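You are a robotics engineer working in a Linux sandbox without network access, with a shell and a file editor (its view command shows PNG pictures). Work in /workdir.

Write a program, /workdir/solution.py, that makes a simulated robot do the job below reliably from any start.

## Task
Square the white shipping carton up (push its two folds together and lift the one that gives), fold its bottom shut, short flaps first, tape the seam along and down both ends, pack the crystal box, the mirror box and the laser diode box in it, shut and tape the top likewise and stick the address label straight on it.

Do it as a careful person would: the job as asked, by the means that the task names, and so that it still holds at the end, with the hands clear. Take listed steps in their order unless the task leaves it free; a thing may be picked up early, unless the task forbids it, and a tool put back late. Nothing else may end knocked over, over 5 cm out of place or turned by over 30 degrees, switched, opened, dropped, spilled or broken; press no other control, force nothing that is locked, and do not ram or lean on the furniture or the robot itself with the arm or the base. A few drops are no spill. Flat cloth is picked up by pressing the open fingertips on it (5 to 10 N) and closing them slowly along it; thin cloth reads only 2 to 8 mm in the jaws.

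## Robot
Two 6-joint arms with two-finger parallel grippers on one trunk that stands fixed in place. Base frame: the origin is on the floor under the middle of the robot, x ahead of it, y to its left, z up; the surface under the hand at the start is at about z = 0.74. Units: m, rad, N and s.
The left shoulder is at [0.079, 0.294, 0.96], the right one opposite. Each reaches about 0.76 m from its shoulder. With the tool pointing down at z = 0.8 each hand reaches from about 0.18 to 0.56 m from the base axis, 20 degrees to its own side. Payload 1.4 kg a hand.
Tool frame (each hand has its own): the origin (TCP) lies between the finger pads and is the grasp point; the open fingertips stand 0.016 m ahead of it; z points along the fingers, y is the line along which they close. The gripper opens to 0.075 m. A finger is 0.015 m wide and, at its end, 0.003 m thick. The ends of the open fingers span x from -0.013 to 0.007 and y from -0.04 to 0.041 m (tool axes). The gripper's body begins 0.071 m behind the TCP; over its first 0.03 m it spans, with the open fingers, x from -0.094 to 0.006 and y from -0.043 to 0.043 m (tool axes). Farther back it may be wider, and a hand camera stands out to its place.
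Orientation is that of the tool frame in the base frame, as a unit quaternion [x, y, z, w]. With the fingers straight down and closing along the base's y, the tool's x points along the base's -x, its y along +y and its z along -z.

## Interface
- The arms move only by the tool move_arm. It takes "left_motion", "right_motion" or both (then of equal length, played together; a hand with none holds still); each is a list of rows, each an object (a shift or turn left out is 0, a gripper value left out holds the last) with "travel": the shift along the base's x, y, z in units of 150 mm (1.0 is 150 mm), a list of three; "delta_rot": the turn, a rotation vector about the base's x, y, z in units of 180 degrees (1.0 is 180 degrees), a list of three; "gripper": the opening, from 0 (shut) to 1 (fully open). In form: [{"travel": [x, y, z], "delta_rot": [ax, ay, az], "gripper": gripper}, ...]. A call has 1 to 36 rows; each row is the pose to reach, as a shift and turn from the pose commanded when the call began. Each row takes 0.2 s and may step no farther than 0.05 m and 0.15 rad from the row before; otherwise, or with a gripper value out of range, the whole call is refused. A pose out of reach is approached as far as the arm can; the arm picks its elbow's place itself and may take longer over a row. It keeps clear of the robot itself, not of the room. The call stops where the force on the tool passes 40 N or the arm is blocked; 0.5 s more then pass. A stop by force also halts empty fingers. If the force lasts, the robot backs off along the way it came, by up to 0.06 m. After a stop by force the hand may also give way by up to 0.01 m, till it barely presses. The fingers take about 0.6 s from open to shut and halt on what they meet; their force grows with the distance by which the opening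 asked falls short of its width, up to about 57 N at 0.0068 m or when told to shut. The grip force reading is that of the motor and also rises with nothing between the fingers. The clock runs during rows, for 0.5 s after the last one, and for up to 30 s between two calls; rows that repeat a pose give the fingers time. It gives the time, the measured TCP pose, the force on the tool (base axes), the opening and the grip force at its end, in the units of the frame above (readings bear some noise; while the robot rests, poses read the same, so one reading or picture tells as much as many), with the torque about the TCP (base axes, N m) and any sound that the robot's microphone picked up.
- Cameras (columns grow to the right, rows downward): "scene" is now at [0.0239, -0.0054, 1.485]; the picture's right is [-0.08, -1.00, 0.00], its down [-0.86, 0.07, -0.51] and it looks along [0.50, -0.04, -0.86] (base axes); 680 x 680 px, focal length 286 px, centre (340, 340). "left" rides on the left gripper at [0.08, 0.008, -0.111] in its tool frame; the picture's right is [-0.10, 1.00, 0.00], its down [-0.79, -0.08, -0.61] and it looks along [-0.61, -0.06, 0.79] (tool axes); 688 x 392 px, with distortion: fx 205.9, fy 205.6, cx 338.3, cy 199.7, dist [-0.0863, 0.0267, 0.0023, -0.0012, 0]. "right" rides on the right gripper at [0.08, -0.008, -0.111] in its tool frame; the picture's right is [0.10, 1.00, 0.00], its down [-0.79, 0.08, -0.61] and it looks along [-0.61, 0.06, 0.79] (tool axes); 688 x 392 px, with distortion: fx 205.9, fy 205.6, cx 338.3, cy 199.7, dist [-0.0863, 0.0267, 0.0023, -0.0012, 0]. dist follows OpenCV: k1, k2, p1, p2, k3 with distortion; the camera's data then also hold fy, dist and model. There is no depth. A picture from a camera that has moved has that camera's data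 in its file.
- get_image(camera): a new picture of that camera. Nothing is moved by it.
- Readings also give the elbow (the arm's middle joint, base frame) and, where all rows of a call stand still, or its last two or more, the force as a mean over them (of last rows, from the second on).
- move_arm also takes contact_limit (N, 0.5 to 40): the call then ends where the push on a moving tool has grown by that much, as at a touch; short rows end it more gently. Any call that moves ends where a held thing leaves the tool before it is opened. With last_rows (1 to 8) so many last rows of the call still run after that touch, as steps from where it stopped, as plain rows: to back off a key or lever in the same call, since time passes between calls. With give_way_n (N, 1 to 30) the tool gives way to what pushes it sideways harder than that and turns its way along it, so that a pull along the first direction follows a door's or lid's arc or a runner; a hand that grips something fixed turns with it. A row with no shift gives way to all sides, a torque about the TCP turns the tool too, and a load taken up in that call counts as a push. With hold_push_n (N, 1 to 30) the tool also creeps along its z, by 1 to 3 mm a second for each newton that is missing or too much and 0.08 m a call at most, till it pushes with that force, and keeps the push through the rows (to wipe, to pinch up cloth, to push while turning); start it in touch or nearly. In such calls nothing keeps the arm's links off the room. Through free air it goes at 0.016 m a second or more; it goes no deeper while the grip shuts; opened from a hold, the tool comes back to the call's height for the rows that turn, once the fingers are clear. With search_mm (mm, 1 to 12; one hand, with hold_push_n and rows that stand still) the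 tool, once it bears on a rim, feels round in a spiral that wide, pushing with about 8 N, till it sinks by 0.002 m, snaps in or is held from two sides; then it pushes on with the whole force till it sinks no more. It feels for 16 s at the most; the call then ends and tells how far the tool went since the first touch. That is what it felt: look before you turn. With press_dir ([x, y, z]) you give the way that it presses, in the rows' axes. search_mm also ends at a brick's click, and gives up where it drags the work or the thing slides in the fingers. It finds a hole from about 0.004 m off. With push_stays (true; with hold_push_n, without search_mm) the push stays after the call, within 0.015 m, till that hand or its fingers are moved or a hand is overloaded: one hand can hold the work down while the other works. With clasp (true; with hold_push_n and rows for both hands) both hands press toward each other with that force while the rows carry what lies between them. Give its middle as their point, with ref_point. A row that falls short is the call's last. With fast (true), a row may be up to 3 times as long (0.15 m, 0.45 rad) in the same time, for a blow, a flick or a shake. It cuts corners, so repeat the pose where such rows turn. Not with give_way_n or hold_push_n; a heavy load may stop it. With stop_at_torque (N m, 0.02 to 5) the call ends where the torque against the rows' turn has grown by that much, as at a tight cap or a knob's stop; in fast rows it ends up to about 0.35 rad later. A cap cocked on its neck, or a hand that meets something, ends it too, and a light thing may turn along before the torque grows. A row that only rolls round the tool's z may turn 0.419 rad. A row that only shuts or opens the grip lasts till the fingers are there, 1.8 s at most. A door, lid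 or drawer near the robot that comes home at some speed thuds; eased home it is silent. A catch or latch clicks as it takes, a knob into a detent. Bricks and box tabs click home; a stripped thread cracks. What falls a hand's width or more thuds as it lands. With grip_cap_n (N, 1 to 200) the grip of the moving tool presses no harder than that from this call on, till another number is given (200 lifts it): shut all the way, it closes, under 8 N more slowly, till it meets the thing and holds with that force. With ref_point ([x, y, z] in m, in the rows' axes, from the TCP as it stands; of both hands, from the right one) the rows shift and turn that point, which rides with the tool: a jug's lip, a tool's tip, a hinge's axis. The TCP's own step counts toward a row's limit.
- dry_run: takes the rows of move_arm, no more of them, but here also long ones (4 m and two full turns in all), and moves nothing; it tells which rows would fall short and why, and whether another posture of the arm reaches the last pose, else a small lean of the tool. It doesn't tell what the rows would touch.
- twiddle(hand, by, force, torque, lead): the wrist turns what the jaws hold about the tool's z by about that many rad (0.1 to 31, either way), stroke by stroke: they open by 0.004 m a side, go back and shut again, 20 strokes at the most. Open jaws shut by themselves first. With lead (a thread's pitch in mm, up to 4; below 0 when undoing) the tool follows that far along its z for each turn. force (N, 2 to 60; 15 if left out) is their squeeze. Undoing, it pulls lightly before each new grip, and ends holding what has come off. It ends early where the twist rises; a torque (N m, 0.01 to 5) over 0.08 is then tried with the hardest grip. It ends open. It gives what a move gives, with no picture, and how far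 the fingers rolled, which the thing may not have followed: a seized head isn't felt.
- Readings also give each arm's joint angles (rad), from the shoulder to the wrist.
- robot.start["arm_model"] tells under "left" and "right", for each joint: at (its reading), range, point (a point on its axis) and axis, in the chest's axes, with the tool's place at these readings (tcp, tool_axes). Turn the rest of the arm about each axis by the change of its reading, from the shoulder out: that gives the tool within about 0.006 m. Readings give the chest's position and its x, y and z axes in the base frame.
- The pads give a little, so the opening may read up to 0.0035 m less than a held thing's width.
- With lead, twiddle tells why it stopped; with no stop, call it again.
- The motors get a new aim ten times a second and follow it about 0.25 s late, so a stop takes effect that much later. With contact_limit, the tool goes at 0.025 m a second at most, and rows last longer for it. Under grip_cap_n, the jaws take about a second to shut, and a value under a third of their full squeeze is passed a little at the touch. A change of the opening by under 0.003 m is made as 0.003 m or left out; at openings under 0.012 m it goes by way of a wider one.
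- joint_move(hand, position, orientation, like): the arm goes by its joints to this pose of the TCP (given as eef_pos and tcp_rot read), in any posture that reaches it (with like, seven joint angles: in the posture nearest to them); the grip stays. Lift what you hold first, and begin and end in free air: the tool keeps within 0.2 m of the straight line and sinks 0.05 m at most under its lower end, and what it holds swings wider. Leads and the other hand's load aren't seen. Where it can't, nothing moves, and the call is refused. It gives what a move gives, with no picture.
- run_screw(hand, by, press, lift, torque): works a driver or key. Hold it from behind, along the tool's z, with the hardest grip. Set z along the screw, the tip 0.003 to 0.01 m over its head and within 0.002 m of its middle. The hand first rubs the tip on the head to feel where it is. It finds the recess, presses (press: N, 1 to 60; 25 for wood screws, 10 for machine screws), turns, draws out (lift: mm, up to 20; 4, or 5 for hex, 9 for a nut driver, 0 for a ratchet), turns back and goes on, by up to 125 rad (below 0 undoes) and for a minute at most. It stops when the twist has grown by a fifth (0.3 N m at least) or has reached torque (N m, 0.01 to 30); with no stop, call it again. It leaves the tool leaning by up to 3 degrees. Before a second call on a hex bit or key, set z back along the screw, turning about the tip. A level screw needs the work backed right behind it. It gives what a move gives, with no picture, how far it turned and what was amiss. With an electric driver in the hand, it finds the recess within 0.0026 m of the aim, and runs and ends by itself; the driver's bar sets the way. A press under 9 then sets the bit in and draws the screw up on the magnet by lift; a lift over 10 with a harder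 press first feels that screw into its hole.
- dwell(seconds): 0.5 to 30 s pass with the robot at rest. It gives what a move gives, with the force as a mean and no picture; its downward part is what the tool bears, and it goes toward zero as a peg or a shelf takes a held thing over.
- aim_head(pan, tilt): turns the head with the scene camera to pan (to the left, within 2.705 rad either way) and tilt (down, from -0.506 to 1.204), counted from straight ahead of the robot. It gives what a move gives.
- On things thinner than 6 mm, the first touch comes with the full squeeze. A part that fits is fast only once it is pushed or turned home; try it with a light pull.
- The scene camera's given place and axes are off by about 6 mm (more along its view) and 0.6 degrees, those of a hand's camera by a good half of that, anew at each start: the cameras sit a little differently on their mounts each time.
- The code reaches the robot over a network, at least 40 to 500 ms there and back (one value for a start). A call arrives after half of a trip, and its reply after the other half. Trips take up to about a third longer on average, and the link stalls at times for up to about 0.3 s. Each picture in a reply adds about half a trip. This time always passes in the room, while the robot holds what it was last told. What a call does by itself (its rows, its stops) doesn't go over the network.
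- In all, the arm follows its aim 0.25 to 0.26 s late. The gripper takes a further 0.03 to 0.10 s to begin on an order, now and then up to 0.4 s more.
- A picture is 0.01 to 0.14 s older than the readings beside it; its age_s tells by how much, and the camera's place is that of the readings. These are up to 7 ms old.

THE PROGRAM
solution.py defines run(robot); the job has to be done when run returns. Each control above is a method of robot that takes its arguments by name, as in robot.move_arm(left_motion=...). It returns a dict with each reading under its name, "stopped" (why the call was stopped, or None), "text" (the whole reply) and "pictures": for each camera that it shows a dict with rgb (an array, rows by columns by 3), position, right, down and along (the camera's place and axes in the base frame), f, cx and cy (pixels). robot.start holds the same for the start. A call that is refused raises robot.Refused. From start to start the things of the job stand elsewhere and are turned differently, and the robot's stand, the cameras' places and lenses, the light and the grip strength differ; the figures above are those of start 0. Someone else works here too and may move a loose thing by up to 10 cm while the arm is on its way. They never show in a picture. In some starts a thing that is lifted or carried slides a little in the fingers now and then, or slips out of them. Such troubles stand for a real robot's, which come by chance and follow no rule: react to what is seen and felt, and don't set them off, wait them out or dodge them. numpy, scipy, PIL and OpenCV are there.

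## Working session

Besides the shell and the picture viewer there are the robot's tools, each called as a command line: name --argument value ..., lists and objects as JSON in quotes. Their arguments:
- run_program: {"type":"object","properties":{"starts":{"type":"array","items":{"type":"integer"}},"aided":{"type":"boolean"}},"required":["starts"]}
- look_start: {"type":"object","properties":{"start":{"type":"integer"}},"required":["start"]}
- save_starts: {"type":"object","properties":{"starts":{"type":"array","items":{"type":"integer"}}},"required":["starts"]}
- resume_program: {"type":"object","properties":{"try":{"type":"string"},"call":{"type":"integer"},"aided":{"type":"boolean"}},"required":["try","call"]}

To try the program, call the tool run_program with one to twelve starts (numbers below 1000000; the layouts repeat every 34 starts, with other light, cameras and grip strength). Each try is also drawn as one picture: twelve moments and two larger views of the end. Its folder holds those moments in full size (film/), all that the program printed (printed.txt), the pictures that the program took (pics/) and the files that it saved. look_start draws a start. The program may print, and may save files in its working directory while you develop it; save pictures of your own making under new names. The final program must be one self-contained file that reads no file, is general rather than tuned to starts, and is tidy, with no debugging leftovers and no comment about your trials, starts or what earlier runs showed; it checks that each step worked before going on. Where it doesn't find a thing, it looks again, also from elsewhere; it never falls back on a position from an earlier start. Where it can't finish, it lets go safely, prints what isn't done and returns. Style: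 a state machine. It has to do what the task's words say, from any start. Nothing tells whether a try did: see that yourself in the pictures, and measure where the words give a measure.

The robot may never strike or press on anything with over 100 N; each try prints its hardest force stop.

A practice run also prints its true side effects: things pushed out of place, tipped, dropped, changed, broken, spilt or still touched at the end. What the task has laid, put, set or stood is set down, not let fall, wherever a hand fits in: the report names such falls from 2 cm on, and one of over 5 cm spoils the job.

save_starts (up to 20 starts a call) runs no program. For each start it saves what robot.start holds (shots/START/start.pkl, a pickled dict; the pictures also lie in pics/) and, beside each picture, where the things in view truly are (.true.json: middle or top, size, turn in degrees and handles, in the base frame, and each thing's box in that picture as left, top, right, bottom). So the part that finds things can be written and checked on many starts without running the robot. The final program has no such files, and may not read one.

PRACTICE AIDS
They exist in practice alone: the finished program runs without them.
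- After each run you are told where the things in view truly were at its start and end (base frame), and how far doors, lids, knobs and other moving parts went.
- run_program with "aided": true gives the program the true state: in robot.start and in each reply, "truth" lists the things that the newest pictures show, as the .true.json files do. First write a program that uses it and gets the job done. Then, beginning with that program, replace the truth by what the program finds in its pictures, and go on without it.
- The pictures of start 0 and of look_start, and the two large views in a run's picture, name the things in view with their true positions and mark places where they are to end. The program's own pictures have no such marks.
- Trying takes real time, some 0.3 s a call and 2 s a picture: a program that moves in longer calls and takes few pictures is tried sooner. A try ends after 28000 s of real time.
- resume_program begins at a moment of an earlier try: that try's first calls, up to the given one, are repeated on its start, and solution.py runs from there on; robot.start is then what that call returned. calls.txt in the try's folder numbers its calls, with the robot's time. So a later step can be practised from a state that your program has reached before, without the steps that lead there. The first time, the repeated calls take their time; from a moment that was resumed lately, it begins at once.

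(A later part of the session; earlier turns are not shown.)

```bash
cd /workdir && sed -n 1,300p src/62_setup.py
```

```text
def clasp(middle, hand, roll, off, force):
    """The pads' ends on an end wall, steep enough to grip, as the carton is rolled about its middle."""
    R, s, (slant, spin, corner) = middle.R @ rot(Y, roll), SIDE[hand], {'left': (50, 0, -.008), 'right': (67, 180, .007)}[hand]
    way = at(middle.p + R @ [-.04, s * (LONG + off), .004], R @ rot(Y, -slant) @ ori(-90 * s, 72, spin), .05, [corner, 0, .016])
    return pushing(hand, way, -s * force * R[:, 1])


def stands_at(thing, place, within):
    return thing.off(place) < within and abs(wrap(thing.yaw - place.yaw)) < within * 300


def in_carton(carton, x, y, z, pitch, slant):
    """The left fingertips in the open carton, with the hand lengthwise in it."""
    return at(carton(x, y, z), carton.R @ rot(Y, -slant) @ ori(-90, pitch))


class Job(Handling):
    """The states of the job. Each looks, acts, checks its work and names the state that comes next."""

    def __init__(self, robot):
        super().__init__(robot)
        self.spot = Frame(.41, -.105, 0)
        self.carton = self.gun = self.gun_home = self.gun_place = self.held = self.label = None
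        self.boxes, self.end, self.strips, self.opening = {}, 'bottom', 0, 90.

    # ------------------------------------------------------------ getting ready

    def survey(self):
        self.robot.aim_head(pan=-.2, tilt=1.1)
        self.home()
        self.eyes.true_scene()
        flat = self.search('flat carton', find_flat, 'right')
        self.gun_home = self.find_gun()
        self.label = self.search('address label', find_label, 'left')
        self.boxes = {name: self.find_box(name) for name in BOXES}
        things = [(FLAT[0], flat), (GUN[1], self.gun), (FEEDER[0], self.label)]
        things += [(box_parts(name)[0], box) for name, box in self.boxes.items()]
        for hand in HANDS:
            self.eyes.true_hand(hand, LOOKOUTS[hand], [Part(f(part.corners), part.inside, part.outside) for part, f in things])
            self.home(hand)
        if self.search('flat carton', find_flat, 'right').off(flat) > .004:
            raise Failed('the carton was moved while the hands were trued on it')
        return self.make_room

    def find_box(self, name):
        return self.search(name, lambda view: find_box(view, name, self.gun), 'left')

    def box_grasp(self, name, pitch, alongs, solids=()):
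        """A grasp across a box's width, at one of these distances behind its middle, with the left hand tipped along it by about pitch.

        Gives the grasp and how far it keeps the hand from the things around.
        """
        length, width, height = BOXES[name][1]
        box = self.boxes[name] = self.find_box(name)
        ways = [(box.R @ rot(Z, angle), along, *lean) for lean in sorted(np.ndindex(5, 5), key=lambda k: np.hypot(k[0] - 2, 1.5 * (k[1] - 2)))
                for along in alongs for angle in range(0, 360, 90 if length == width else 180)]
        grasps = [at(box(0, 0, height - BOX_DEPTH) - along * R[:, 0], R @ rot(X, 7 * (side - 2)) @ ori(0, pitch + 9 * (ahead - 2)))
                  for R, along, side, ahead in ways]
        solids = [*solids, (self.label, FEEDER_SHAPE)] + [(f, box_parts(n)[0].corners) for n, f in self.boxes.items() if n != name]
        path = self.arms.easiest('left', [[g, raised(g, .06)] for g in grasps], solids)
        return path[0], clearance(path, solids)

    def take_box(self, name, grasp):
        return self.take('left', name, box_parts(name), self.boxes[name], grasp, BOXES[name][1][1], BOX_SQUEEZE)

    def in_the_way(self, points):
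        """Which of the points lie where the carton or the left hand will be."""
        x, y, _ = self.spot.local(points).T
        return y < np.where(x < -.01, .235, .18)

    def make_room(self):
        """Sets aside, one by one, the boxes that stand where the carton will be worked on."""
        name = next((n for n, box in self.boxes.items() if self.in_the_way(box(box_parts(n)[0].corners)).any()), None)
        if name is None:
            return self.turn_gun
        self.set_aside(name)
        return self.make_room

    def set_aside(self, name, solids=()):
        """Moves a box to a free place within easy reach."""
        spare = BOXES[name][1][0] / 2 - .015
        grasp, _ = self.box_grasp(name, 8, (0, spare, -spare), solids)
        free = free_table(self.eyes.look(), [self.boxes[name](box_parts(name)[0].corners)])
        places = self.spot(np.array([[x, y, 0] for x in np.arange(-.17, .14, .01) for y in np.arange(.245, .52, .01)]))
        places = places[~self.in_the_way(places - self.spot.R @ [.055, .055, 0])]
        reach = np.linalg.norm((places - shoulder('left'))[:, :2], axis=1)
        score = np.minimum(free(places), .075) - .05 * abs(reach - .33) - np.maximum(abs(reach - .33) - .1, 0)
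        place, width = places[score.argmax()], BOXES[name][1][1]
        if free(place)[0] < .04:
            raise Failed(f'there is no free place for the {name}')
        box, grasp = self.take_box(name, grasp)
        target = Frame(*place[:2], box.yaw + heading(place - shoulder('left')) - heading(grasp[1][:, 1]) + 90)
        down, lift = moved(grasp, box, target), .055 if clearance(
            [(box.p + t * (place - box.p) + .07 * Z, grasp[1]) for t in np.linspace(0, 1, 6)], [(self.label, FEEDER_SHAPE)]) > .03 else .095
        self.arms.move(.025, left=[raised(grasp, lift)])
        self.arms.move(.025, by_joints=True, left=[raised(down, lift)])
        self.arms.move(.012, hold=1, left=[raised(down, -.002)])
        self.let_go('left', width)
        self.home('left')
        self.boxes[name] = self.find_box(name)

    def find_gun(self):
        """Finds the tape gun, and lays it on its plate if it has fallen otherwise."""
        for _ in range(4):
            self.gun, parts = self.search('tape gun', find_gun, 'right')
            if parts is GUN:
                return self.gun
            self.turn_gun_over() if parts is OVERTURNED_GUN else self.topple_gun(parts)
        raise Failed('the tape gun stays on its wrong side')

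    def drag_gun(self, parts):
        """Presses the fingertips on the gun's head and draws that to the gun's place."""
        head = np.append(parts[1].corners[:, :2].mean(0), parts[1].corners[:, 2].max())
        arms, points = self.arms, np.linspace(self.gun(head), self.gun_place(head * Z), 5)
        path = arms.easiest('right', [[raised(at(points[0], R), .07, 0.)] + [at(point, R) for point in points] for R in (
            ori(heading(points[0] - shoulder('right')) + yaw, pitch) for pitch in (15, 25, 35, 42, 55) for yaw in (0, 45, 90))], self.solids())
        arms.move(by_joints=True, right=path[:1])
        arms.move(.015, right=[raised(path[1], .01), pushing('right', path[1], -5 * Z)])
        arms.move(.012, hold=1, right=[pushing('right', way, 2.5 * unit(points[-1] - points[0]) - 5 * Z) for way in path[2:]])
        arms.shift(.02, right=[.02 * Z, .08 * Z])

    def solids(self):
        return [(self.carton, block(WIDE, LONG, (0, RIM[self.end] + .05)))] if self.carton else []

    def gun_places(self, angles, *movable):
        """Places for the gun beside the carton, each with how well its roll, its handle and its nose are on bare table."""
        free = free_table(self.eyes.look(), [self.gun(GUN_SHAPE), self.gun(GUN_SHAPE * [1, -1, 1]), *movable])
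        places = [Frame(*self.spot(x, y)[:2], self.spot.yaw + angle) for angle in angles
                  for y in (-.36, -.35, -.37, -.34, -.33, -.32) for x in (-.01, .01, -.03, .03, .05, -.05)]
        return [(f, np.minimum(free(f([[.13, .029, 0], [0, 0, 0], [.25, 0, 0]])) / [.065, .03, .04], 1.)) for f in places]

    def gun_path(self, parts, paths):
        """The easiest of these paths with the gun, each from a grasp upward and on. Where there is none, the gun is dragged nearer."""
        if self.gun_place and not any(self.arms.margin('right', path) > -.02 and clearance(path[:2], self.solids()) > 0 for path in paths):
            self.drag_gun(parts)
            raise Failed('the tape gun had to be dragged within reach')
        return self.arms.easiest('right', paths, self.solids())

    def topple_gun(self, parts):
        """Grips the handle of the gun that stands on its roll and twists it past its balance, toward its plate if the arm can."""
        arms, gun, handle = self.arms, self.gun, parts[0].corners.mean(0) + .004 * Z

        def tipped(side, angle, R):
            pivot, twist = gun(0, side * .029), rot(gun.R[:, 0], -side * angle)
            return pivot + twist @ (gun(handle) - pivot), twist @ R

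        holds = [(side, ori(gun.yaw + angle, pitch)) for side in (-1, 1) for pitch in (0, 15, -15, 30, -30) for angle in (0, 180)]
        path = self.gun_path(parts, [[tipped(side, 0, R), raised(tipped(side, 0, R), .08), tipped(side, 25, R), tipped(side, 50, R)] for side, R in holds])
        seen, _ = self.take('right', 'tape gun', parts, gun, path[0], .034, 20)
        self.way_back['right'], arms.carrying = None, False
        arms.move(.01, .07, right=[moved(way, gun, seen) for way in path[2:]])
        arms.fingers('right', .06, 200)
        self.ease_off('right')
        self.home('right')

    def turn_gun_over(self):
        """Lifts the fallen gun's handle in a light grip till the gun hangs from it, and lays it down on its other side."""
        arms, gun = self.arms, self.gun
        places = sorted(self.gun_places((-110, -130, -90, -150, -70, -170)), key=lambda place: -place[1].min())
        grasps = [(gun(-.02, 0, .027), ori(gun.yaw + angle, pitch)) for pitch in (0, 15, -15, 28, -28) for angle in (0, 180)]
        grasp = self.gun_path(OVERTURNED_GUN, [[g, raised(g, .08)] for g in grasps])[0]
        facing = -np.sign(grasp[1][:, 1] @ gun.R[:, 1])
        path = arms.easiest('right', [[(f(.25 - .27 * sin(a), 0, z + .27 * cos(a)), ori(f.yaw + 90 * (1 - facing), facing * pitch))
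                                       for a, z, pitch in ((35, .1, 20), (20, .06, 35), (20, .022, 35), (40, .022, 30), (60, .025, 25), (75, .027, 20), (90, .028, 15))]
                                      for f, room in places if room.min() > .9 * places[0][1].min()])
        _, grasp = self.take('right', 'tape gun', OVERTURNED_GUN, gun, grasp, HANDLE_WIDTH, 7)
        arms.move(.015, right=[raised(grasp, .08)])
        arms.move(.015, .08, by_joints=True, hold=2, right=path[:1])
        self.way_back['right'] = path[3:]
        arms.move(.012, .06, hold=1, right=path[1:])
        self.let_go('right', HANDLE_WIDTH)
        self.home('right')

    def take_gun(self, target, backward=False):
        """Grips the gun's handle, to lay it at the target later, with the hand camera toward its tail or, for taping, its head."""
        gun = self.find_gun()
        holds = [(180, -20)] if backward else [(angle, pitch) for angle in (0, 180) for pitch in (15, 8, 0, -8, 24, -20)]
        grasps = [(gun(HANDLE_GRASP), ori(gun.yaw + angle, pitch)) for angle, pitch in holds]
        grasp = self.gun_path(GUN, [[g, raised(g, .08), moved(g, gun, target)] for g in grasps])[0]
        self.gun, grasp = self.take('right', 'tape gun', GUN, gun, grasp, HANDLE_WIDTH, 200)
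        R = grasp[1].T @ self.gun.R
        self.held = -R @ HANDLE_GRASP, R
        return grasp

    def lay_gun(self, target):
        """Carries the gun to another place on the table."""
        arms, grasp = self.arms, self.take_gun(target)
        down = moved(grasp, self.gun, target)
        arms.move(.015, right=[self.bearing_gun(raised(grasp, .045))])
        arms.move(.02, .09, by_joints=True, right=[self.bearing_gun(raised(down, .045))])
        self.check_hold('right', 'tape gun', HANDLE_WIDTH)
        arms.move(.008, hold=1, right=[down])
        self.let_go('right', HANDLE_WIDTH)
        self.home('right')

    def park_gun(self):
        for _ in range(3):
            if stands_at(self.find_gun(), self.gun_place, .04):
                return
            self.lay_gun(self.gun_place)
        raise Failed('the tape gun does not lie where it was put')

    def turn_gun(self):
        """Lays the gun clear of the carton, turned so that the hand can take it the way it is held for taping."""
        places = self.gun_places((-110, -120, -100, -130), self.search('flat carton', find_flat, 'right')(FLAT[0].corners))
        self.gun_place = max(places, key=lambda place: place[1][:2].min())[0]
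        self.park_gun()
        return self.slide_flat

    def slide_flat(self):
        """Slides the flat carton under two fingertips to the spot, square to it."""
        arms, flat = self.arms, self.search('flat carton', find_flat, 'right')
        target = Frame(*self.spot(.005, .008 - FLAT_SHIFT)[:2], self.spot.yaw)
        angle = wrap(target.yaw - flat.yaw)
        if flat.off(target) < .013 and abs(angle) < 4.5:
            return self.square_up
        angle = 0 if abs(angle) > 35 and flat.off(target) > .04 else np.clip(angle, -55, 55)
        paths, across = {}, rot(Z, self.spot.yaw + 22 - angle / 2) @ Y
        across *= min(.15, (FLAT_HALF / (abs(across @ flat.R)[:2] + 1e-6)).min() - .025)
        for hand, s in SIDE.items():
            tips = [flat.p + t * (target.p - flat.p) + rot(Z, t * angle) @ across * s + (.009 - .003 * s) * Z for t in np.linspace(0, 1, 6)]
            paths[hand] = arms.easiest(hand, [[raised(at(tips[0], R), .08, 0.)] + [at(tip, R) for tip in tips]
                                              for R in (ori(-yaw * s, pitch) for yaw in (35, 55, 75) for pitch in (10, 17, 25, 35, 45))])
        arms.move(by_joints=True, **{h: path[:1] for h, path in paths.items()})
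        arms.move(.025, **{h: [raised(path[1], .015)] for h, path in paths.items()})
        arms.move(.008, **{h: [pushing(h, path[1], -4 * Z)] for h, path in paths.items()})
        arms.track(9., 2, .01, **{h: [(p + arms.pose(h)[0] - path[1][0], R) for p, R, _ in path[1:]] for h, path in paths.items()})
        arms.shift(.02, left=[.02 * Z, .08 * Z], right=[.02 * Z, .08 * Z])
        self.home()
        return self.slide_flat

    # ------------------------------------------------------------ setting the carton up

    def find_tube(self, or_flat=False):
        def find(view):
            tube = find_tube(view, self.spot, self.end == 'top')
            flat = find_flat(view) if or_flat and not tube else None
            return (Frame(*flat(0, FLAT_SHIFT)[:2], flat.yaw), 0) if flat else tube

        return self.search('lying carton', find, 'right')

    def find_carton(self, flaps):
        """The standing carton's frame at the height of its upper hinges."""
        loose = flaps.endswith('up') and self.end == 'bottom'
        self.carton, self.opening = self.search('carton', lambda view: find_carton(view, self.carton, RIM[self.end], flaps, loose), 'right')
        return self.carton.raised(RIM[self.end])

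    def stand(self, stage):
        return Frame(*self.spot(*STANDS[stage])[:2], self.spot.yaw)

    def carton_at(self, stage, flaps, within=.025):
        """Finds the standing carton, and brings it onto its stand with square corners if it is not so."""
        stand = self.stand(stage)
        for attempt in range(4):
            rim = self.find_carton(flaps)
            if stands_at(rim, stand, within * (1 + attempt / 2)) and 84 - attempt < self.opening < 96 + attempt:
                return rim
            (self.shove_carton if flaps == 'shut' else self.draw_carton)(rim, stand.raised(RIM[self.end]))
            self.home()
            self.carton = stand
        raise Failed('the carton does not come to its stand')

    def draw_carton(self, rim, target):
        """Pinches both long flaps and draws the carton along by them; a loose one is drawn past square, since it springs back."""
        apart, opening = np.clip(.03 + .0015 * (rim.yaw - target.yaw), .03, .085), 93 if self.end == 'bottom' else 90

        def pinches(frame, opening, x, z, pitch, grip):
            return {h: [(frame(x - s * WIDE * sin(opening), s * (WIDE * cos(opening) + apart), z), frame.R @ ori(0, pitch, 90 * s) @ rot(Y, -25), grip)]
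                    for h, s in SIDE.items()}

        arms = self.arms
        arms.move(by_joints=True, **pinches(rim, self.opening, -.008, .12, 18, .06))
        arms.move(.015, **pinches(rim, self.opening, -.005, .06, 11, .06))
        arms.move(hold=1, **pinches(rim, self.opening, -.005, .06, 11, .02))
        arms.move(hold=4, squeeze=20, **pinches(rim, self.opening, -.005, .06, 11, 0.))
        arms.move(.006, .04, hold=2, **pinches(target, opening, -.002, .06, 11, 0.))
        arms.move(hold=3, squeeze=200, **pinches(target, opening, -.002, .06, 11, .05))
        arms.move(.02, **pinches(target, opening, -.008, .12, 18, .05))

    def shove_carton(self, rim, target):
        """Slides the shut carton along between both hands."""
        def clasps(frame, *steps):
            return {h: [clasp(frame.raised(z), h, *step) for z, *step in steps] for h in HANDS}

        self.arms.move(by_joints=True, **clasps(rim, (.03, 20, .03, 0)))
        self.arms.move(.015, **clasps(rim, (-.03, 0, .018, 0), (-.03, 0, .005, 0)))
        for frame in (rim, target):
            self.arms.move(.006, .04, hold=1, **clasps(frame, (-.03, 0, 0, 7)))
        self.arms.move(.012, **clasps(target, (-.03, 0, .018, 0), (.03, 20, .03, 0)))

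    def square_up(self):
        """Pushes the folds together and lifts the right one, which gives; then swings one finger over the tube's top."""
        arms, (tube, start) = self.arms, self.find_tube(or_flat=True)

        def stop(z, force=0.):
            way = at(tube(-.015, LONG - .004, z), tube.R @ rot(X, -34) @ ori(0, 30), 0.)
            return pushing('left', way, tube.R @ [0, -force, -1])

        def lift(opening, inward, above, x=-.035, tilt=0, swing=-90):
            R = tube.R @ rot(Z, swing) @ rot(X, tilt) @ ori(0, np.interp(opening, (20, 60), (12, 0)))
```

```bash
cd /workdir && sed -n 301,460p src/62_setup.py; cat src/69_machine.py
```

```text
            return at(on_fold(tube, opening, x, inward, above), R, OPEN, [.007, -OPEN / 2, .016])

        tube = Frame(*tube(0, .012)[:2], tube.yaw)
        arms.move(by_joints=True, left=[stop(.1)], right=[lift(start, -.03, .12)])
        arms.move(.018, left=[stop(.015)], right=[lift(start, -.027, .015)])
        arms.move(.006, hold=1, left=[stop(-.004)], right=[lift(start, -.027, -.003 - start * .0003)])
        if arms.miss('right') > .018:
            raise Failed('something is in the way beside the fold')
        floor = arms.pose('left')[0][2] - stop(0)[0][2]
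        for most in (17, 19.5):
            arms.move(.006, left=[stop(floor)], right=[lift(start, .018, -.002 - start * .0003)])
            for force, opening in () if start else ((6, 12), (most, 12), (7, 18)):
                arms.move(.01, hold=1, left=[stop(floor, .85 * force)], right=[pushing('right', lift(opening, 0, -.003), force * tube.R[:, 1])])
            arms.move(.008, left=[stop(floor, 2)], right=[lift(max(start, 35), .018, -.009), lift(max(start, 50), .015, -.012)])
            if (arms.goal['right'][0] - arms.pose('right')[0]) @ tube.R[:, 1] < .035:
                break
        else:
            arms.move(.01, left=[stop(floor)], right=[lift(start, .01, 0), lift(start, -.02, 0)])
            raise Failed('the fold did not give')
        arms.move(.008, left=[stop(floor, 1)], right=[lift(a, .015, -.002 - a * .0002) for a in (70, 85)])
        arms.move(.015, .1, right=[lift(85, .015, -.016, -.015, 27)] + [lift(87, .015, -.016, -.015, 27, a) for a in (-60, -30, 0)])
        self.press_top(tube, 88, .07)
        arms.shift(.02, left=[[0, .015, .035], [-.02, .1, .15]])
        self.overfold(tube, .07)
        return self.check_square

    def press_top(self, tube, opening, inward):
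        self.arms.move(.005, hold=1, right=[pushing('right', on_top(tube, opening, inward), tube.R @ [0, 2, -8], LEFT_TIP)])

    def overfold(self, tube, inward):
        """Drags the tube's top past square, since it springs back."""
        arms = self.arms
        arms.move(.008, hold=5, right=[pushing('right', on_top(tube, a, inward), tube.R @ [0, 3, -8], LEFT_TIP) for a in (100, 110, 120, 130, 136)])
        arms.rest(8)
        arms.move(.01, right=[raised(on_top(tube, a, inward), z) for a, z in ((130, .004), (120, .008), (110, .012), (102, .03))])
        arms.shift(right=[tube.R @ [-.03, -.1, .04]])
        self.home()

    def check_square(self):
        if is_flat(self.eyes.look(), self.spot):
            return self.slide_flat
        tube, opening = self.find_tube()
        if not 55 < opening < 88:
            return self.square_up if opening < 70 else self.stand_up
        self.arms.move(by_joints=True, right=[raised(on_top(tube, opening, .05), .06, OPEN)])
        self.arms.move(.015, right=[raised(on_top(tube, opening, .05), .005)])
        self.press_top(tube, opening, .05)
        self.overfold(tube, .05)
        return self.check_square

    def stand_up(self):
        """Pinches the upper long flap on the near side and draws the lying carton up onto its far end."""
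        arms, (tube, opening) = self.arms, self.find_tube()
        rim, place = RIM[self.end], self.stand('bottom' if self.end == 'bottom' else 'packing')
        hinge, pivot = tube(-WALL, -.15 * cos(opening), 2 * WIDE - .002), Frame(*tube(tube.local(place.p) * X)[:2], tube.yaw)
        lifts = [(pivot, -.06, max(.055, .2 - rim), 40), (pivot, -.02, .115, 15), (pivot, .045, .088, 14), (place, .066, .06, 12), (place, .066, .12, 22)]

        def path(lean):
            hold = lambda yaw, pitch: ori(yaw, pitch, -90) @ rot(Y, lean)
            return [(hinge + tube.R @ shift, hold(tube.yaw, 60), .06) for shift in ([-.11, -.06, .11], [-.105, 0, .03], [-.06, 0, .005], [-.045, 0, .026])] + [
                (frame(x, 0, rim + z), hold(frame.yaw, pitch)) for frame, x, z, pitch in lifts]

        ways = arms.easiest('right', [path(lean) for lean in (-20, -30, -10)])
        arms.move(by_joints=True, right=ways[:1])
        arms.move(.02, right=ways[1:3])
        arms.move(.008, hold=3, squeeze=200, right=[(*ways[3][:2], 0.)])
        arms.move(.015, .06, right=ways[4:6])
        arms.move(.01, .06, right=ways[6:7])
        arms.move(.006, .06, right=ways[7:8])
        arms.fingers('right', .04)
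        arms.move(.02, right=ways[8:])
        self.home('right')
        self.carton = place
        return self.check_standing

    def check_standing(self):
        view = self.eyes.look()
        if self.end == 'bottom' and is_flat(view, self.spot):
            return self.slide_flat
        if find_tube(view, self.spot, self.end == 'top'):
            return self.check_square if self.end == 'bottom' else self.stand_up
        return self.fold_short_flaps if self.end == 'bottom' else self.pack

    def bend(self, **paths):
        self.arms.move(.008, hold=2, **paths)
        if self.arms.miss(*paths) > .03:
            raise Failed('a flap does not go down')

    def fold_short_flaps(self):
        """Bends each short flap past level, since it springs back, while the other hand props the carton."""
        arms, rim = self.arms, self.carton_at(self.end, 'up')
        strokes = ((6, 1.8), (14, 3.8), (28, 4.4), (45, 4.4), (62, 4.4), (80, 4.4), (97, 4.4))
        for hand, other in OTHER.items():
            arms.move(by_joints=True, **{hand: [backed(poke(rim, hand, 0, .012), .04, .044)], other: [prop(rim, other, .05)]})
            arms.move(.015, **{hand: [poke(rim, hand, 0, .004)], other: [prop(rim, other, .002)]})
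            for angle, force in strokes:
                arms.move(.006, .06, hold=2 * (angle == 97), **{hand: [poke(rim, hand, angle, 0, force)],
                                             other: [prop(rim, other, 0, force * max(cos(angle + 6), 0))]})
            if arms.miss(hand) > .015 or arms.push(hand, TIP)[2] > -1.8:
                raise Failed('a short flap does not go down')
            arms.move(.015, **{hand: [raised(poke(rim, hand, 85), .01), raised(poke(rim, hand, 55), .045), poke(rim, hand, 20, .06)],
                               other: [prop(rim, other, .002), prop(rim, other, .01), prop(rim, other, .05)]})
        self.home()
        return self.fold_long_flaps

    def fold_long_flaps(self):
        """The right hand holds the short flaps down while the far long one is bent in, and that one while the near one is."""
        arms, rim = self.arms, self.carton_at(self.end, 'long ones up', .03)

        def keel(y, z):
            return at(rim(-.03, y, z), rim.R @ ori(96, 47, 180), 0., [-.0535, 0, -.0275])

        def pinch(side, angle, grip=0., y=.088, off=0.):
            return over(rim, 'left', on_flap(side * X, angle, .056, off) + y * Y, 65 if side > 0 else 86, grip, side * angle)

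        def take(side):
            arms.move(left=[pinch(side, 0, .05, .15)])
            arms.track(left=[pinch(side, 0, .05, .12), pinch(side, 0, .05)], again=1)
            arms.fingers('left', 0., 20)
            arms.track(left=[pinch(side, a) for a in (12, 24, 36, 48)])

        def tip(hand, angle, off=0.):
            return on_long_flap(rim, hand, angle, .035 * SIDE[hand], off)

        via = [(rim(-.02, -.14, .12), rim.R @ ori(70, 40), 0.), (rim(-.03, -.09, .125), rim.R @ ori(80, 47, 90))]
        arms.move(by_joints=True, left=[over(rim, 'left', (0, .11, .09), 35)], right=via[:1])
        arms.move(right=[via[1], keel(-.05, .1)])
        arms.track(left=[over(rim, 'left', (0, .07, z), 35) for z in (.04, .01, -.01)],
                   right=[keel(-.03, z) for z in (.08, .06, .04, .02)])
        arms.track(right=[keel(-.02, .005), keel(0, .003), keel(0, -.003)])
        arms.move(left=[over(rim, 'left', (0, .1, .05), 35), over(rim, 'left', (0, .15, .06), 50)])
        take(1)
        arms.move(.008, left=[pushing('left', pinch(1, 54), -2.5 * Z)])
        arms.shift(.02, right=[rim.R @ [-.005, -.025, .045], rim.R @ [.005, -.06, .105]])
        arms.move(right=via[::-1] + [tip('right', 55, .04)])
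        self.bend(left=[pushing('left', pinch(1, a), -3 * Z) for a in (66, 76)])
        arms.move(.01, right=[tip('right', 76, .008), pushing('right', tip('right', 76), -4.5 * Z)])
        arms.move(hold=3, left=[pinch(1, 74, .028, off=.007)])
        arms.move(.012, left=[pinch(1, 74, .028, .14, .008)])
        self.bend(right=[pushing('right', tip('right', a), -force * Z) for a, force in ((84, 6), (90, 9))])
        arms.move(left=[pinch(1, 35, .05, .16)])
        take(-1)
        arms.track(left=[pinch(-1, a) for a in (60, 72, 72, 56, 40)])
        arms.fingers('left', .04)
        arms.move(.015, left=[pinch(-1, 38, .04, .14)])
        arms.move(left=[over(rim, 'left', (-.05, .14, .08), 55), tip('left', 30, .015)])
        self.bend(left=[pushing('left', tip('left', a), rim.R @ flap_force(-X, a) * min(a / 40 - .8, 1)) for a in (45, 60, 75, 93)])
        arms.move(.02, **{h: [tip(h, 72), tip(h, 42, .015), over(rim, h, (-.02 * s, .13 * s, .085), 45, lean=15)] for h, s in SIDE.items()})
        self.home()
        return self.tape

    # ------------------------------------------------------------ the machine

    def recover(self):
        """Eases off, puts back what is still held and withdraws, so that a state can begin anew."""
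        for hand in reversed(HANDS):
            for step in (self.ease_off, self.put_back, self.home):
                try:
                    step(hand)
                except (Failed, self.robot.Refused) as trouble:
                    print(f'{step.__name__}: {trouble}')

    def run(self):
        checks = {self.square_up: self.check_square, self.stand_up: self.check_standing, self.tape: self.check_tape,
                  self.tip_over: self.check_tipped, self.pack: self.check_packing, self.stick_label: self.check_label}
        state, entries, failures = self.survey, {}, {}
        while state:
            key = state.__name__, self.end, self.strips, len(self.boxes)
            entries[key] = entries.get(key, 0) + 1
            if entries[key] > MOST_ENTRIES or failures.get(key, 0) > MOST_FAILURES:
                return print(f'Not done: {key[0]} ({self.end}) and all that follows it.')
            try:
                state = state()
            except (Failed, self.robot.Refused) as trouble:
                print(f'{key[0]}: {trouble}')
                failures[key] = failures.get(key, 0) + 1
                self.recover()
                state = checks.get(state, state)
        print('The job is at its end.')


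def run(robot):
    Job(robot).run()
```

```bash
cd /workdir && cat src/64_tape.py
```

```text
    # ------------------------------------------------------------ taping

    def hold_down(self, rim, z=.004, grip=.04, lean=0., force=(0, 0, -9)):
        """The left fingertips on both sides of the seam."""
        return pushing('left', over(rim, 'left', (0, HOLD_Y, z), 48, grip, lean), rim.R @ force)

    def brace(self, rim, off=0., force=(0, 0, 0)):
        """The left hand astride the carton's left edge: one fingertip on the top, the other behind the end wall."""
        middle = np.array([0, LONG - .03 * cos(36) + off, .004 - .03 * sin(36) + off])
        return pushing('left', at(rim(middle), rim.R @ ori(-90, 36, -90), .06, [-.003, 0, .016]), rim.R @ force)

    def take_brace(self, rim):
        self.arms.move(by_joints=True, left=[self.brace(rim, .045)])
        self.arms.move(.012, left=[self.brace(rim, .005), self.brace(rim, 0, (0, -1, -8))])

    def shut_flaps(self, rim):
        """Presses both long flaps down; then the left hand spreads its fingers over the seam and holds them alone."""
        arms = self.arms

        def tip(hand, angle, off=0.):
            return on_long_flap(rim, hand, angle, HOLD_Y - .065 * (hand == 'right'), off)

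        arms.move(by_joints=True, **{h: [raised(tip(h, 25, .015), .04, 0.)] for h in HANDS})
        arms.move(.02, **{h: [tip(h, 25, .015)] for h in HANDS})
        self.bend(**{h: [pushing(h, tip(h, a), rim.R @ flap_force(-s * X, a) * share)
                         for a, share in ((35, .2), (50, .5), (65, .8), (80, 1), (90, 1.4))] for h, s in SIDE.items()})
        arms.move(.01, left=[pushing('left', over(rim, 'left', (-.018, HOLD_Y, .004), 48, 0., 15), -6 * Z)])
        arms.move(.008, hold=2, left=[self.hold_down(rim, .009, lean=15, force=(0, 0, -6)), self.hold_down(rim)])
        arms.shift(.02, right=[rim.R @ [0, -.01, .03], rim.R @ [0, -.14, .08]])
        self.home('right')

    def roller(self, rim, point, lean, force=(0, 0, 0)):
        """The waypoint that has the gun's roller at a point of the carton, its handle leaning back along the seam."""
        p, R = self.held
        R_tool = rim.R @ rot(X, lean) @ np.column_stack([-Z, -Y, -X]) @ R.T
        way = at(rim(point), R_tool, None, p + R @ ROLLER)
        return pushing('right', self.bearing_gun(way), rim.R @ force, p + R @ ROLLER)

    def bearing_gun(self, way):
        return pushing('right', way, GUN_WEIGHT * Z, self.held[0] + self.held[1] @ GUN_MIDDLE)

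    def sight_gun(self):
        tool = self.arms.pose('right')
        self.held = refit_held(self.eyes.look(), GUN, tool, self.held) or refit_held(self.eyes.look('right'), GUN, tool, self.held)
        log('    held', self.held and (np.round(self.held[0] * 1e3), np.round(np.degrees(rotvec(self.held[1] @ np.diag([1, -1, -1]) @ rot(Y, 20))), 1)))
        if self.held is None:
            raise Failed('the tape gun is not in the hand')

    def roll(self, rim, inward, points, lean):
        """Feels for a face with the roller, presses it on, and rolls it through the points, steering out what it misses them by.

        Gives the waypoint at which the roller is off the face again, and how much deeper than thought the face was met.
        """
        arms, shift, depth = self.arms, np.zeros(3), -.012
        steps = [(points[0], force) for force in (0, 0, 1.5, 2, 3.5, ROLLING_FORCE)] + [(point, ROLLING_FORCE) for point in points[1:]]
        for point, force in steps:
            point = np.array(point) + depth * inward
            against = {'left': [self.brace(rim, 0, (0, -1 - force, -8))]} if inward[1] else {}
            arms.move(.008, .05, right=[self.roller(rim, point + shift, lean, force * inward)], **against)
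            miss = rim.local(arms.point('right', self.held[0] + self.held[1] @ ROLLER)) - point
            if force:
                depth += miss @ inward
                miss -= miss @ inward * inward
            shift = np.clip(shift - (.6 if force else 1) * miss, -.03, .03)
            log('    roll', np.round(point * 1e3), force, np.round(miss * 1e3), np.round(depth * 1e3), np.round(shift * 1e3), arms.heard)
            if np.linalg.norm(miss) > .035 or depth > .03:
                raise Failed('the roller has left its track')
        return self.roller(rim, point + shift - .02 * inward, lean), depth

    def tape(self):
        """Lays a strip from past the seam's middle to its right end and down that wall, and draws it off."""
        self.park_gun()
        arms, rim = self.arms, self.carton_at(self.end, 'shut', .04) if self.strips else self.find_carton('loose')
        if self.strips:
            self.take_brace(rim)
        else:
            self.shut_flaps(rim)
        grasp = self.take_gun(self.gun_place, backward=True)
        place = moved(grasp, self.gun, self.gun_place)
        via = [self.bearing_gun(way) for way in (raised(place, .03), raised(place, .1), (self.spot(.05, -.345, .27), ori(self.spot.yaw + 40, 34)))]
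        rim = self.find_carton('shut')
        arms.move(.015, right=[self.bearing_gun(raised(grasp, .03))])
        self.way_back['right'] = via[::-1] + [place]
        arms.move(.03, .11, hold=1, right=via[1:] + [self.roller(rim, (0, -.16, .05), 18), self.roller(rim, (0, -.04, .05), 10)])
        self.sight_gun()
        wall, top = -LONG - ROLLER_RADIUS, .004 + ROLLER_RADIUS
        off, depth = self.roll(rim, -Z, [(0, y, top) for y in (.016, 0, -.017, -.034, -.051, -.068, -.085, -.099)], 8)
        if not self.strips:
            arms.shift(.02, left=[.02 * Z, rim.R @ [0, .04, .06]])
            self.take_brace(rim)
        arms.move(.012, .05, right=[off, self.roller(rim, (0, wall - .012, top + .01), 14), self.roller(rim, (0, wall - .014, -.005 - depth), 18)])
        off, _ = self.roll(rim, Y, [(0, wall, z - depth) for z in (-.007, -.02, -.033, -.046, -.056)], 18)
        arms.move(.012, .05, right=[off], left=[self.brace(rim, 0, (0, 0, -10))])
        arms.move(.02, .08, right=[self.roller(rim, (0, -.2, .04), 18)])
        self.put_back('right', after_stop=False)
        arms.move(.02, left=[self.brace(rim, .005), self.brace(rim, .045)])
        self.home()
        return self.check_tape

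    def check_tape(self):
        """Looks for the strip on the seam's right half and on the end wall below it."""
        rim = self.find_carton('loose')
        seam = self.eyes.look().share('tape', rim(spread(.008, (-.1, -.005), .004)))
        self.arms.move(by_joints=True, hold=1, right=[(rim(-.01, -.2, .03), rim.R @ ori(75, 30), OPEN)])
        wall = self.eyes.look('right').share('tape', rim(spread(.008, (-LONG, -LONG), (-.035, -.008))))
        self.home('right')
        log('    taped', seam, wall)
        if min(seam, wall) < .75:
            return self.tape
        self.strips += 1
        return self.turn_carton if self.strips == 1 else self.tip_over if self.end == 'bottom' else self.return_gun

    def turn_carton(self):
        """Turns the carton end for end, in two strokes, with a hand at each of two opposite corners."""
        arms, rim = self.arms, self.find_carton('shut')
        done = rim.yaw - self.spot.yaw
        if done > 172:
            self.carton = Frame(*rim.p[:2], rim.yaw - 180)
            return self.tape
        outward, end = (X, 110) if done < 70 else (-Y, 180)
        stages = [Frame(*(rim.p + t * (self.stand(self.end).p - rim.p))[:2], rim.yaw + t * (end - done), rim.p[2]) for t in np.linspace(0, 1, 12)]
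        arms.move(by_joints=True, **{h: [raised(peg(rim, h, s * outward, .016), .08, 0.)] for h, s in SIDE.items()})
        arms.move(.02, **{h: [peg(rim, h, s * outward, .016)] for h, s in SIDE.items()})
        arms.move(.012, .08, hold=1, **{h: [peg(stage, h, s * outward, -.002) for stage in stages] for h, s in SIDE.items()})
        arms.move(.015, **{h: [peg(stages[-1], h, s * outward, .014), raised(peg(stages[-1], h, s * outward, .014), .08)] for h, s in SIDE.items()})
        self.home()
        self.carton = Frame(*stages[-1].pose)
        return self.turn_carton

    def tip_over(self):
        """Lifts the carton between both hands and lays it on its far wall, with the open end toward the robot."""
        arms, start = self.arms, self.carton_at('bottom', 'shut', .035)
        end = Frame(*self.spot(.005, STANDS['packing'][1] - .005)[:2], self.spot.yaw)

        def carried(*steps):
            return {h: [clasp(Frame(*(start.pose + roll / 90 * (end.pose - start.pose)), TABLE + height), h, roll, off, force)
                        for roll, height, off, force in steps] for h in HANDS}

        arms.move(by_joints=True, **carried((20, .19, .03, 0)))
        arms.move(.015, **carried((0, .126, .018, 0), (0, .126, .005, 0)))
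        arms.move(.006, hold=1, **carried((0, .126, 0, 7)))
        arms.move(.012, .06, **carried((0, .138, 0, 7), (15, .154, 0, 7), (30, .16, 0, 7), (45, .156, 0, 7), (60, .143, 0, 7)))
        if arms.miss(*HANDS) > .018:
            raise Failed('the carton has slipped from between the hands')
        arms.move(.012, .06, **carried((75, .12, 0, 7), (90, .088, 0, 7)))
        arms.move(.005, hold=1, **carried((90, .077, 0, 7)))
        arms.move(.012, **carried((90, .079, .01, 0), (80, .11, .025, 0), (55, .2, .035, 0)))
        self.home()
        return self.check_tipped

    def check_tipped(self):
        if find_tube(self.eyes.look(), self.spot, True) is None:
            return self.tip_over
        self.end, self.strips = 'top', 0
        return self.stand_up

    # ------------------------------------------------------------ packing

    def pack(self):
        """Sets the next box down on the carton's floor."""
        name = next(n for n in PACKING if n in self.boxes)
        arms, (along, halfway, (x, y, pitch, slant)), (_, width, height) = self.arms, PACKING[name], BOXES[name][1]
        self.carton_at('packing', 'up', .012)
        solids = [(self.carton, standing_parts(RIM['top'], 'up')[0].corners)]
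        grasp, room = self.box_grasp(name, pitch, [along], solids)
        log('    room', room)
        if room < 0:
            self.set_aside(name, solids)
            grasp, _ = self.box_grasp(name, pitch, [along], solids)
        _, grasp = self.take_box(name, grasp)
        arms.move(.025, left=[raised(grasp, .06)])
        self.find_carton('up')
        over_it, way_in = in_carton(self.carton, 0, .02, .25, 27, 15), in_carton(self.carton, *halfway[:2], .1, *halfway[2:])
        down = in_carton(self.carton, x, y, FLOOR + height - BOX_DEPTH + width / 2 * sin(slant), pitch, slant)
        beside = in_carton(self.carton, -.04, .22, .245, 27, 15)
        self.way_back['left'].insert(0, beside)
        arms.move(.03, by_joints=True, left=[beside, over_it])
        self.check_hold('left', name, width)
        self.way_back['left'][:0] = [way_in, over_it]
        arms.move(.012, .06, left=[way_in])
        arms.track(3., 0, .008, .05, left=[way_in, raised(down, .04), raised(down, .012)])
        arms.move(.005, hold=1, left=[pushing('left', down, -1.5 * Z)])
        if arms.pose('left')[0][2] - down[0][2] > .045:
            raise Failed(f'the {name} does not go down into the carton')
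        self.way_back['left'], arms.carrying = None, False
        arms.move(.005, hold=3, squeeze=200, left=[(down[0] + (arms.pose('left')[0] - down[0]) * Z, down[1], width + .01)])
        arms.move(.012, .06, left=[raised(down, .045), way_in, over_it])
        return self.check_packing

    def check_packing(self):
        """Looks into the carton; the boxes that don't show there are still to be packed."""
        if self.arms.point('left', TIP)[1] > self.carton.p[1] + LONG:
            self.find_carton('up')
        self.arms.move(.03, by_joints=True, hold=1, left=[in_carton(self.carton, -.01, .06, .245, 30, 15), in_carton(self.carton, -.01, -.03, .225, 36, 15)])
        views = [self.eyes.look('left')]
        self.arms.move(.03, by_joints=True, left=[in_carton(self.carton, -.04, .2, .24, 27, 15)])
        self.home('left')
        views.append(self.eyes.look())
        self.boxes = {name: box for name, box in self.boxes.items() if not any(shows_inside(v, self.carton, name) for v in views)}
        return self.pack if self.boxes else self.fold_short_flaps

    # ------------------------------------------------------------ finishing

    def return_gun(self):
        if stands_at(self.find_gun(), self.gun_home, .022):
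            return self.stick_label
        self.lay_gun(self.gun_home)
        return self.return_gun

    def take_label(self):
        """Pinches the label's free end and draws it off the feeder."""
        arms, label = self.arms, self.search('address label', find_label, 'left')
        stations = ((-.1, .09), (-.084, .012), (-.052, .003), (-.07, .015), (-.1, .033), (-.1, .15))
        path = arms.easiest('left', [[(label(x, 0, LABEL_HEIGHT + z), ori(label.yaw, pitch, -90)) for x, z in stations] for pitch in (68, 60, 52)])
        arms.move(by_joints=True, left=[(*path[0], .04)])
        arms.move(.02, left=path[1:2])
        arms.track(4., 1, .01, left=path[1:3])
        arms.fingers('left', 0., 20)
        for back in (.007, .013, .019):
            if arms.gap('left') > .0025:
                arms.fingers('left', .025)
                arms.move(.006, left=[(path[2][0] - back * label.R[:, 0], path[2][1], None, arms.lead['left'])])
                arms.fingers('left', 0.)
        if arms.gap('left') > .0025:
            raise Failed('the fingers have more than the label between them')
        arms.move(.008, left=path[3:5])
        arms.move(.025, left=path[5:])
        if self.eyes.look('left').share('white', label(spread((-.015, .045), .028, LABEL_HEIGHT))) > .5:
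            raise Failed('the label is still on the feeder')

    def stick_label(self):
        """Lays the label's hanging end on the top; the right hand holds it there while the left lets go, and pats it down."""
        arms = self.arms
        self.find_carton('shut')
        self.take_label()
        place = self.label_place(self.find_carton('shut'))

        def holding(y, z, grip=None):
            return at(place(0, y, z), place.R @ ori(-90, 62, -90), grip)

        def patting(y, z, grip=None, force=0.):
            return pushing('right', over(place, 'right', (0, y, z), 45, grip), -force * Z)

        arms.move(.025, .09, by_joints=True, left=[holding(.012, .11)], right=[patting(-.13, .06, .04)])
        arms.move(.008, hold=1, left=[holding(y, z) for y, z in ((.012, .06), (.02, .045), (.026, .03), (.03, .015))])
        arms.move(.02, right=[patting(-.045, .03)])
        arms.move(.008, hold=1, right=[patting(-.045, .004), patting(-.04, 0, force=7)])
        arms.move(.005, hold=2, squeeze=200, left=[holding(.03, .017, .014)])
        arms.move(.006, left=[holding(.065, .02), holding(.09, .04)])
        self.home('left')
        arms.move(.012, right=[patting(-.04, .015)])
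        for grip, places in ((.02, np.linspace(-.04, .048, 7)), (.052, np.linspace(.048, -.05, 8))):
            arms.move(.008, right=[way for y in places for way in (patting(y, .012, grip), patting(y, .002), patting(y, 0, force=7),
                                                                  patting(y, 0, force=7), patting(y, .002), patting(y, .012))])
        arms.move(right=[patting(-.13, .07)])
        self.home('right')
        return self.check_label

    @staticmethod
    def label_place(rim):
        return Frame(*rim(LABEL_SHIFT, 0)[:2], rim.yaw, rim.p[2] + .004)

    def check_label(self):
        """The label shows where it covers the tape, and its edge there tells whether it is straight."""
        place, view = self.label_place(self.find_carton('shut')), self.eyes.look()
        if view.share('tape', place(spread((-.028, -.012), .035, 0))) > .4:
            return self.stick_label
        edge = [Part(block(*LABEL_HALF[::-1], (0,)), 'white', 'tape')]
        askew = fit([(view, edge, lambda v: Frame(*v, place.p[2]))], place.pose, [.015, .015, 8])[0][2] - place.yaw
        log('    askew', askew)
        if abs(askew) > 7:
            print(f'Not done: the label is askew by {abs(askew):.0f} degrees.')
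        return None
```

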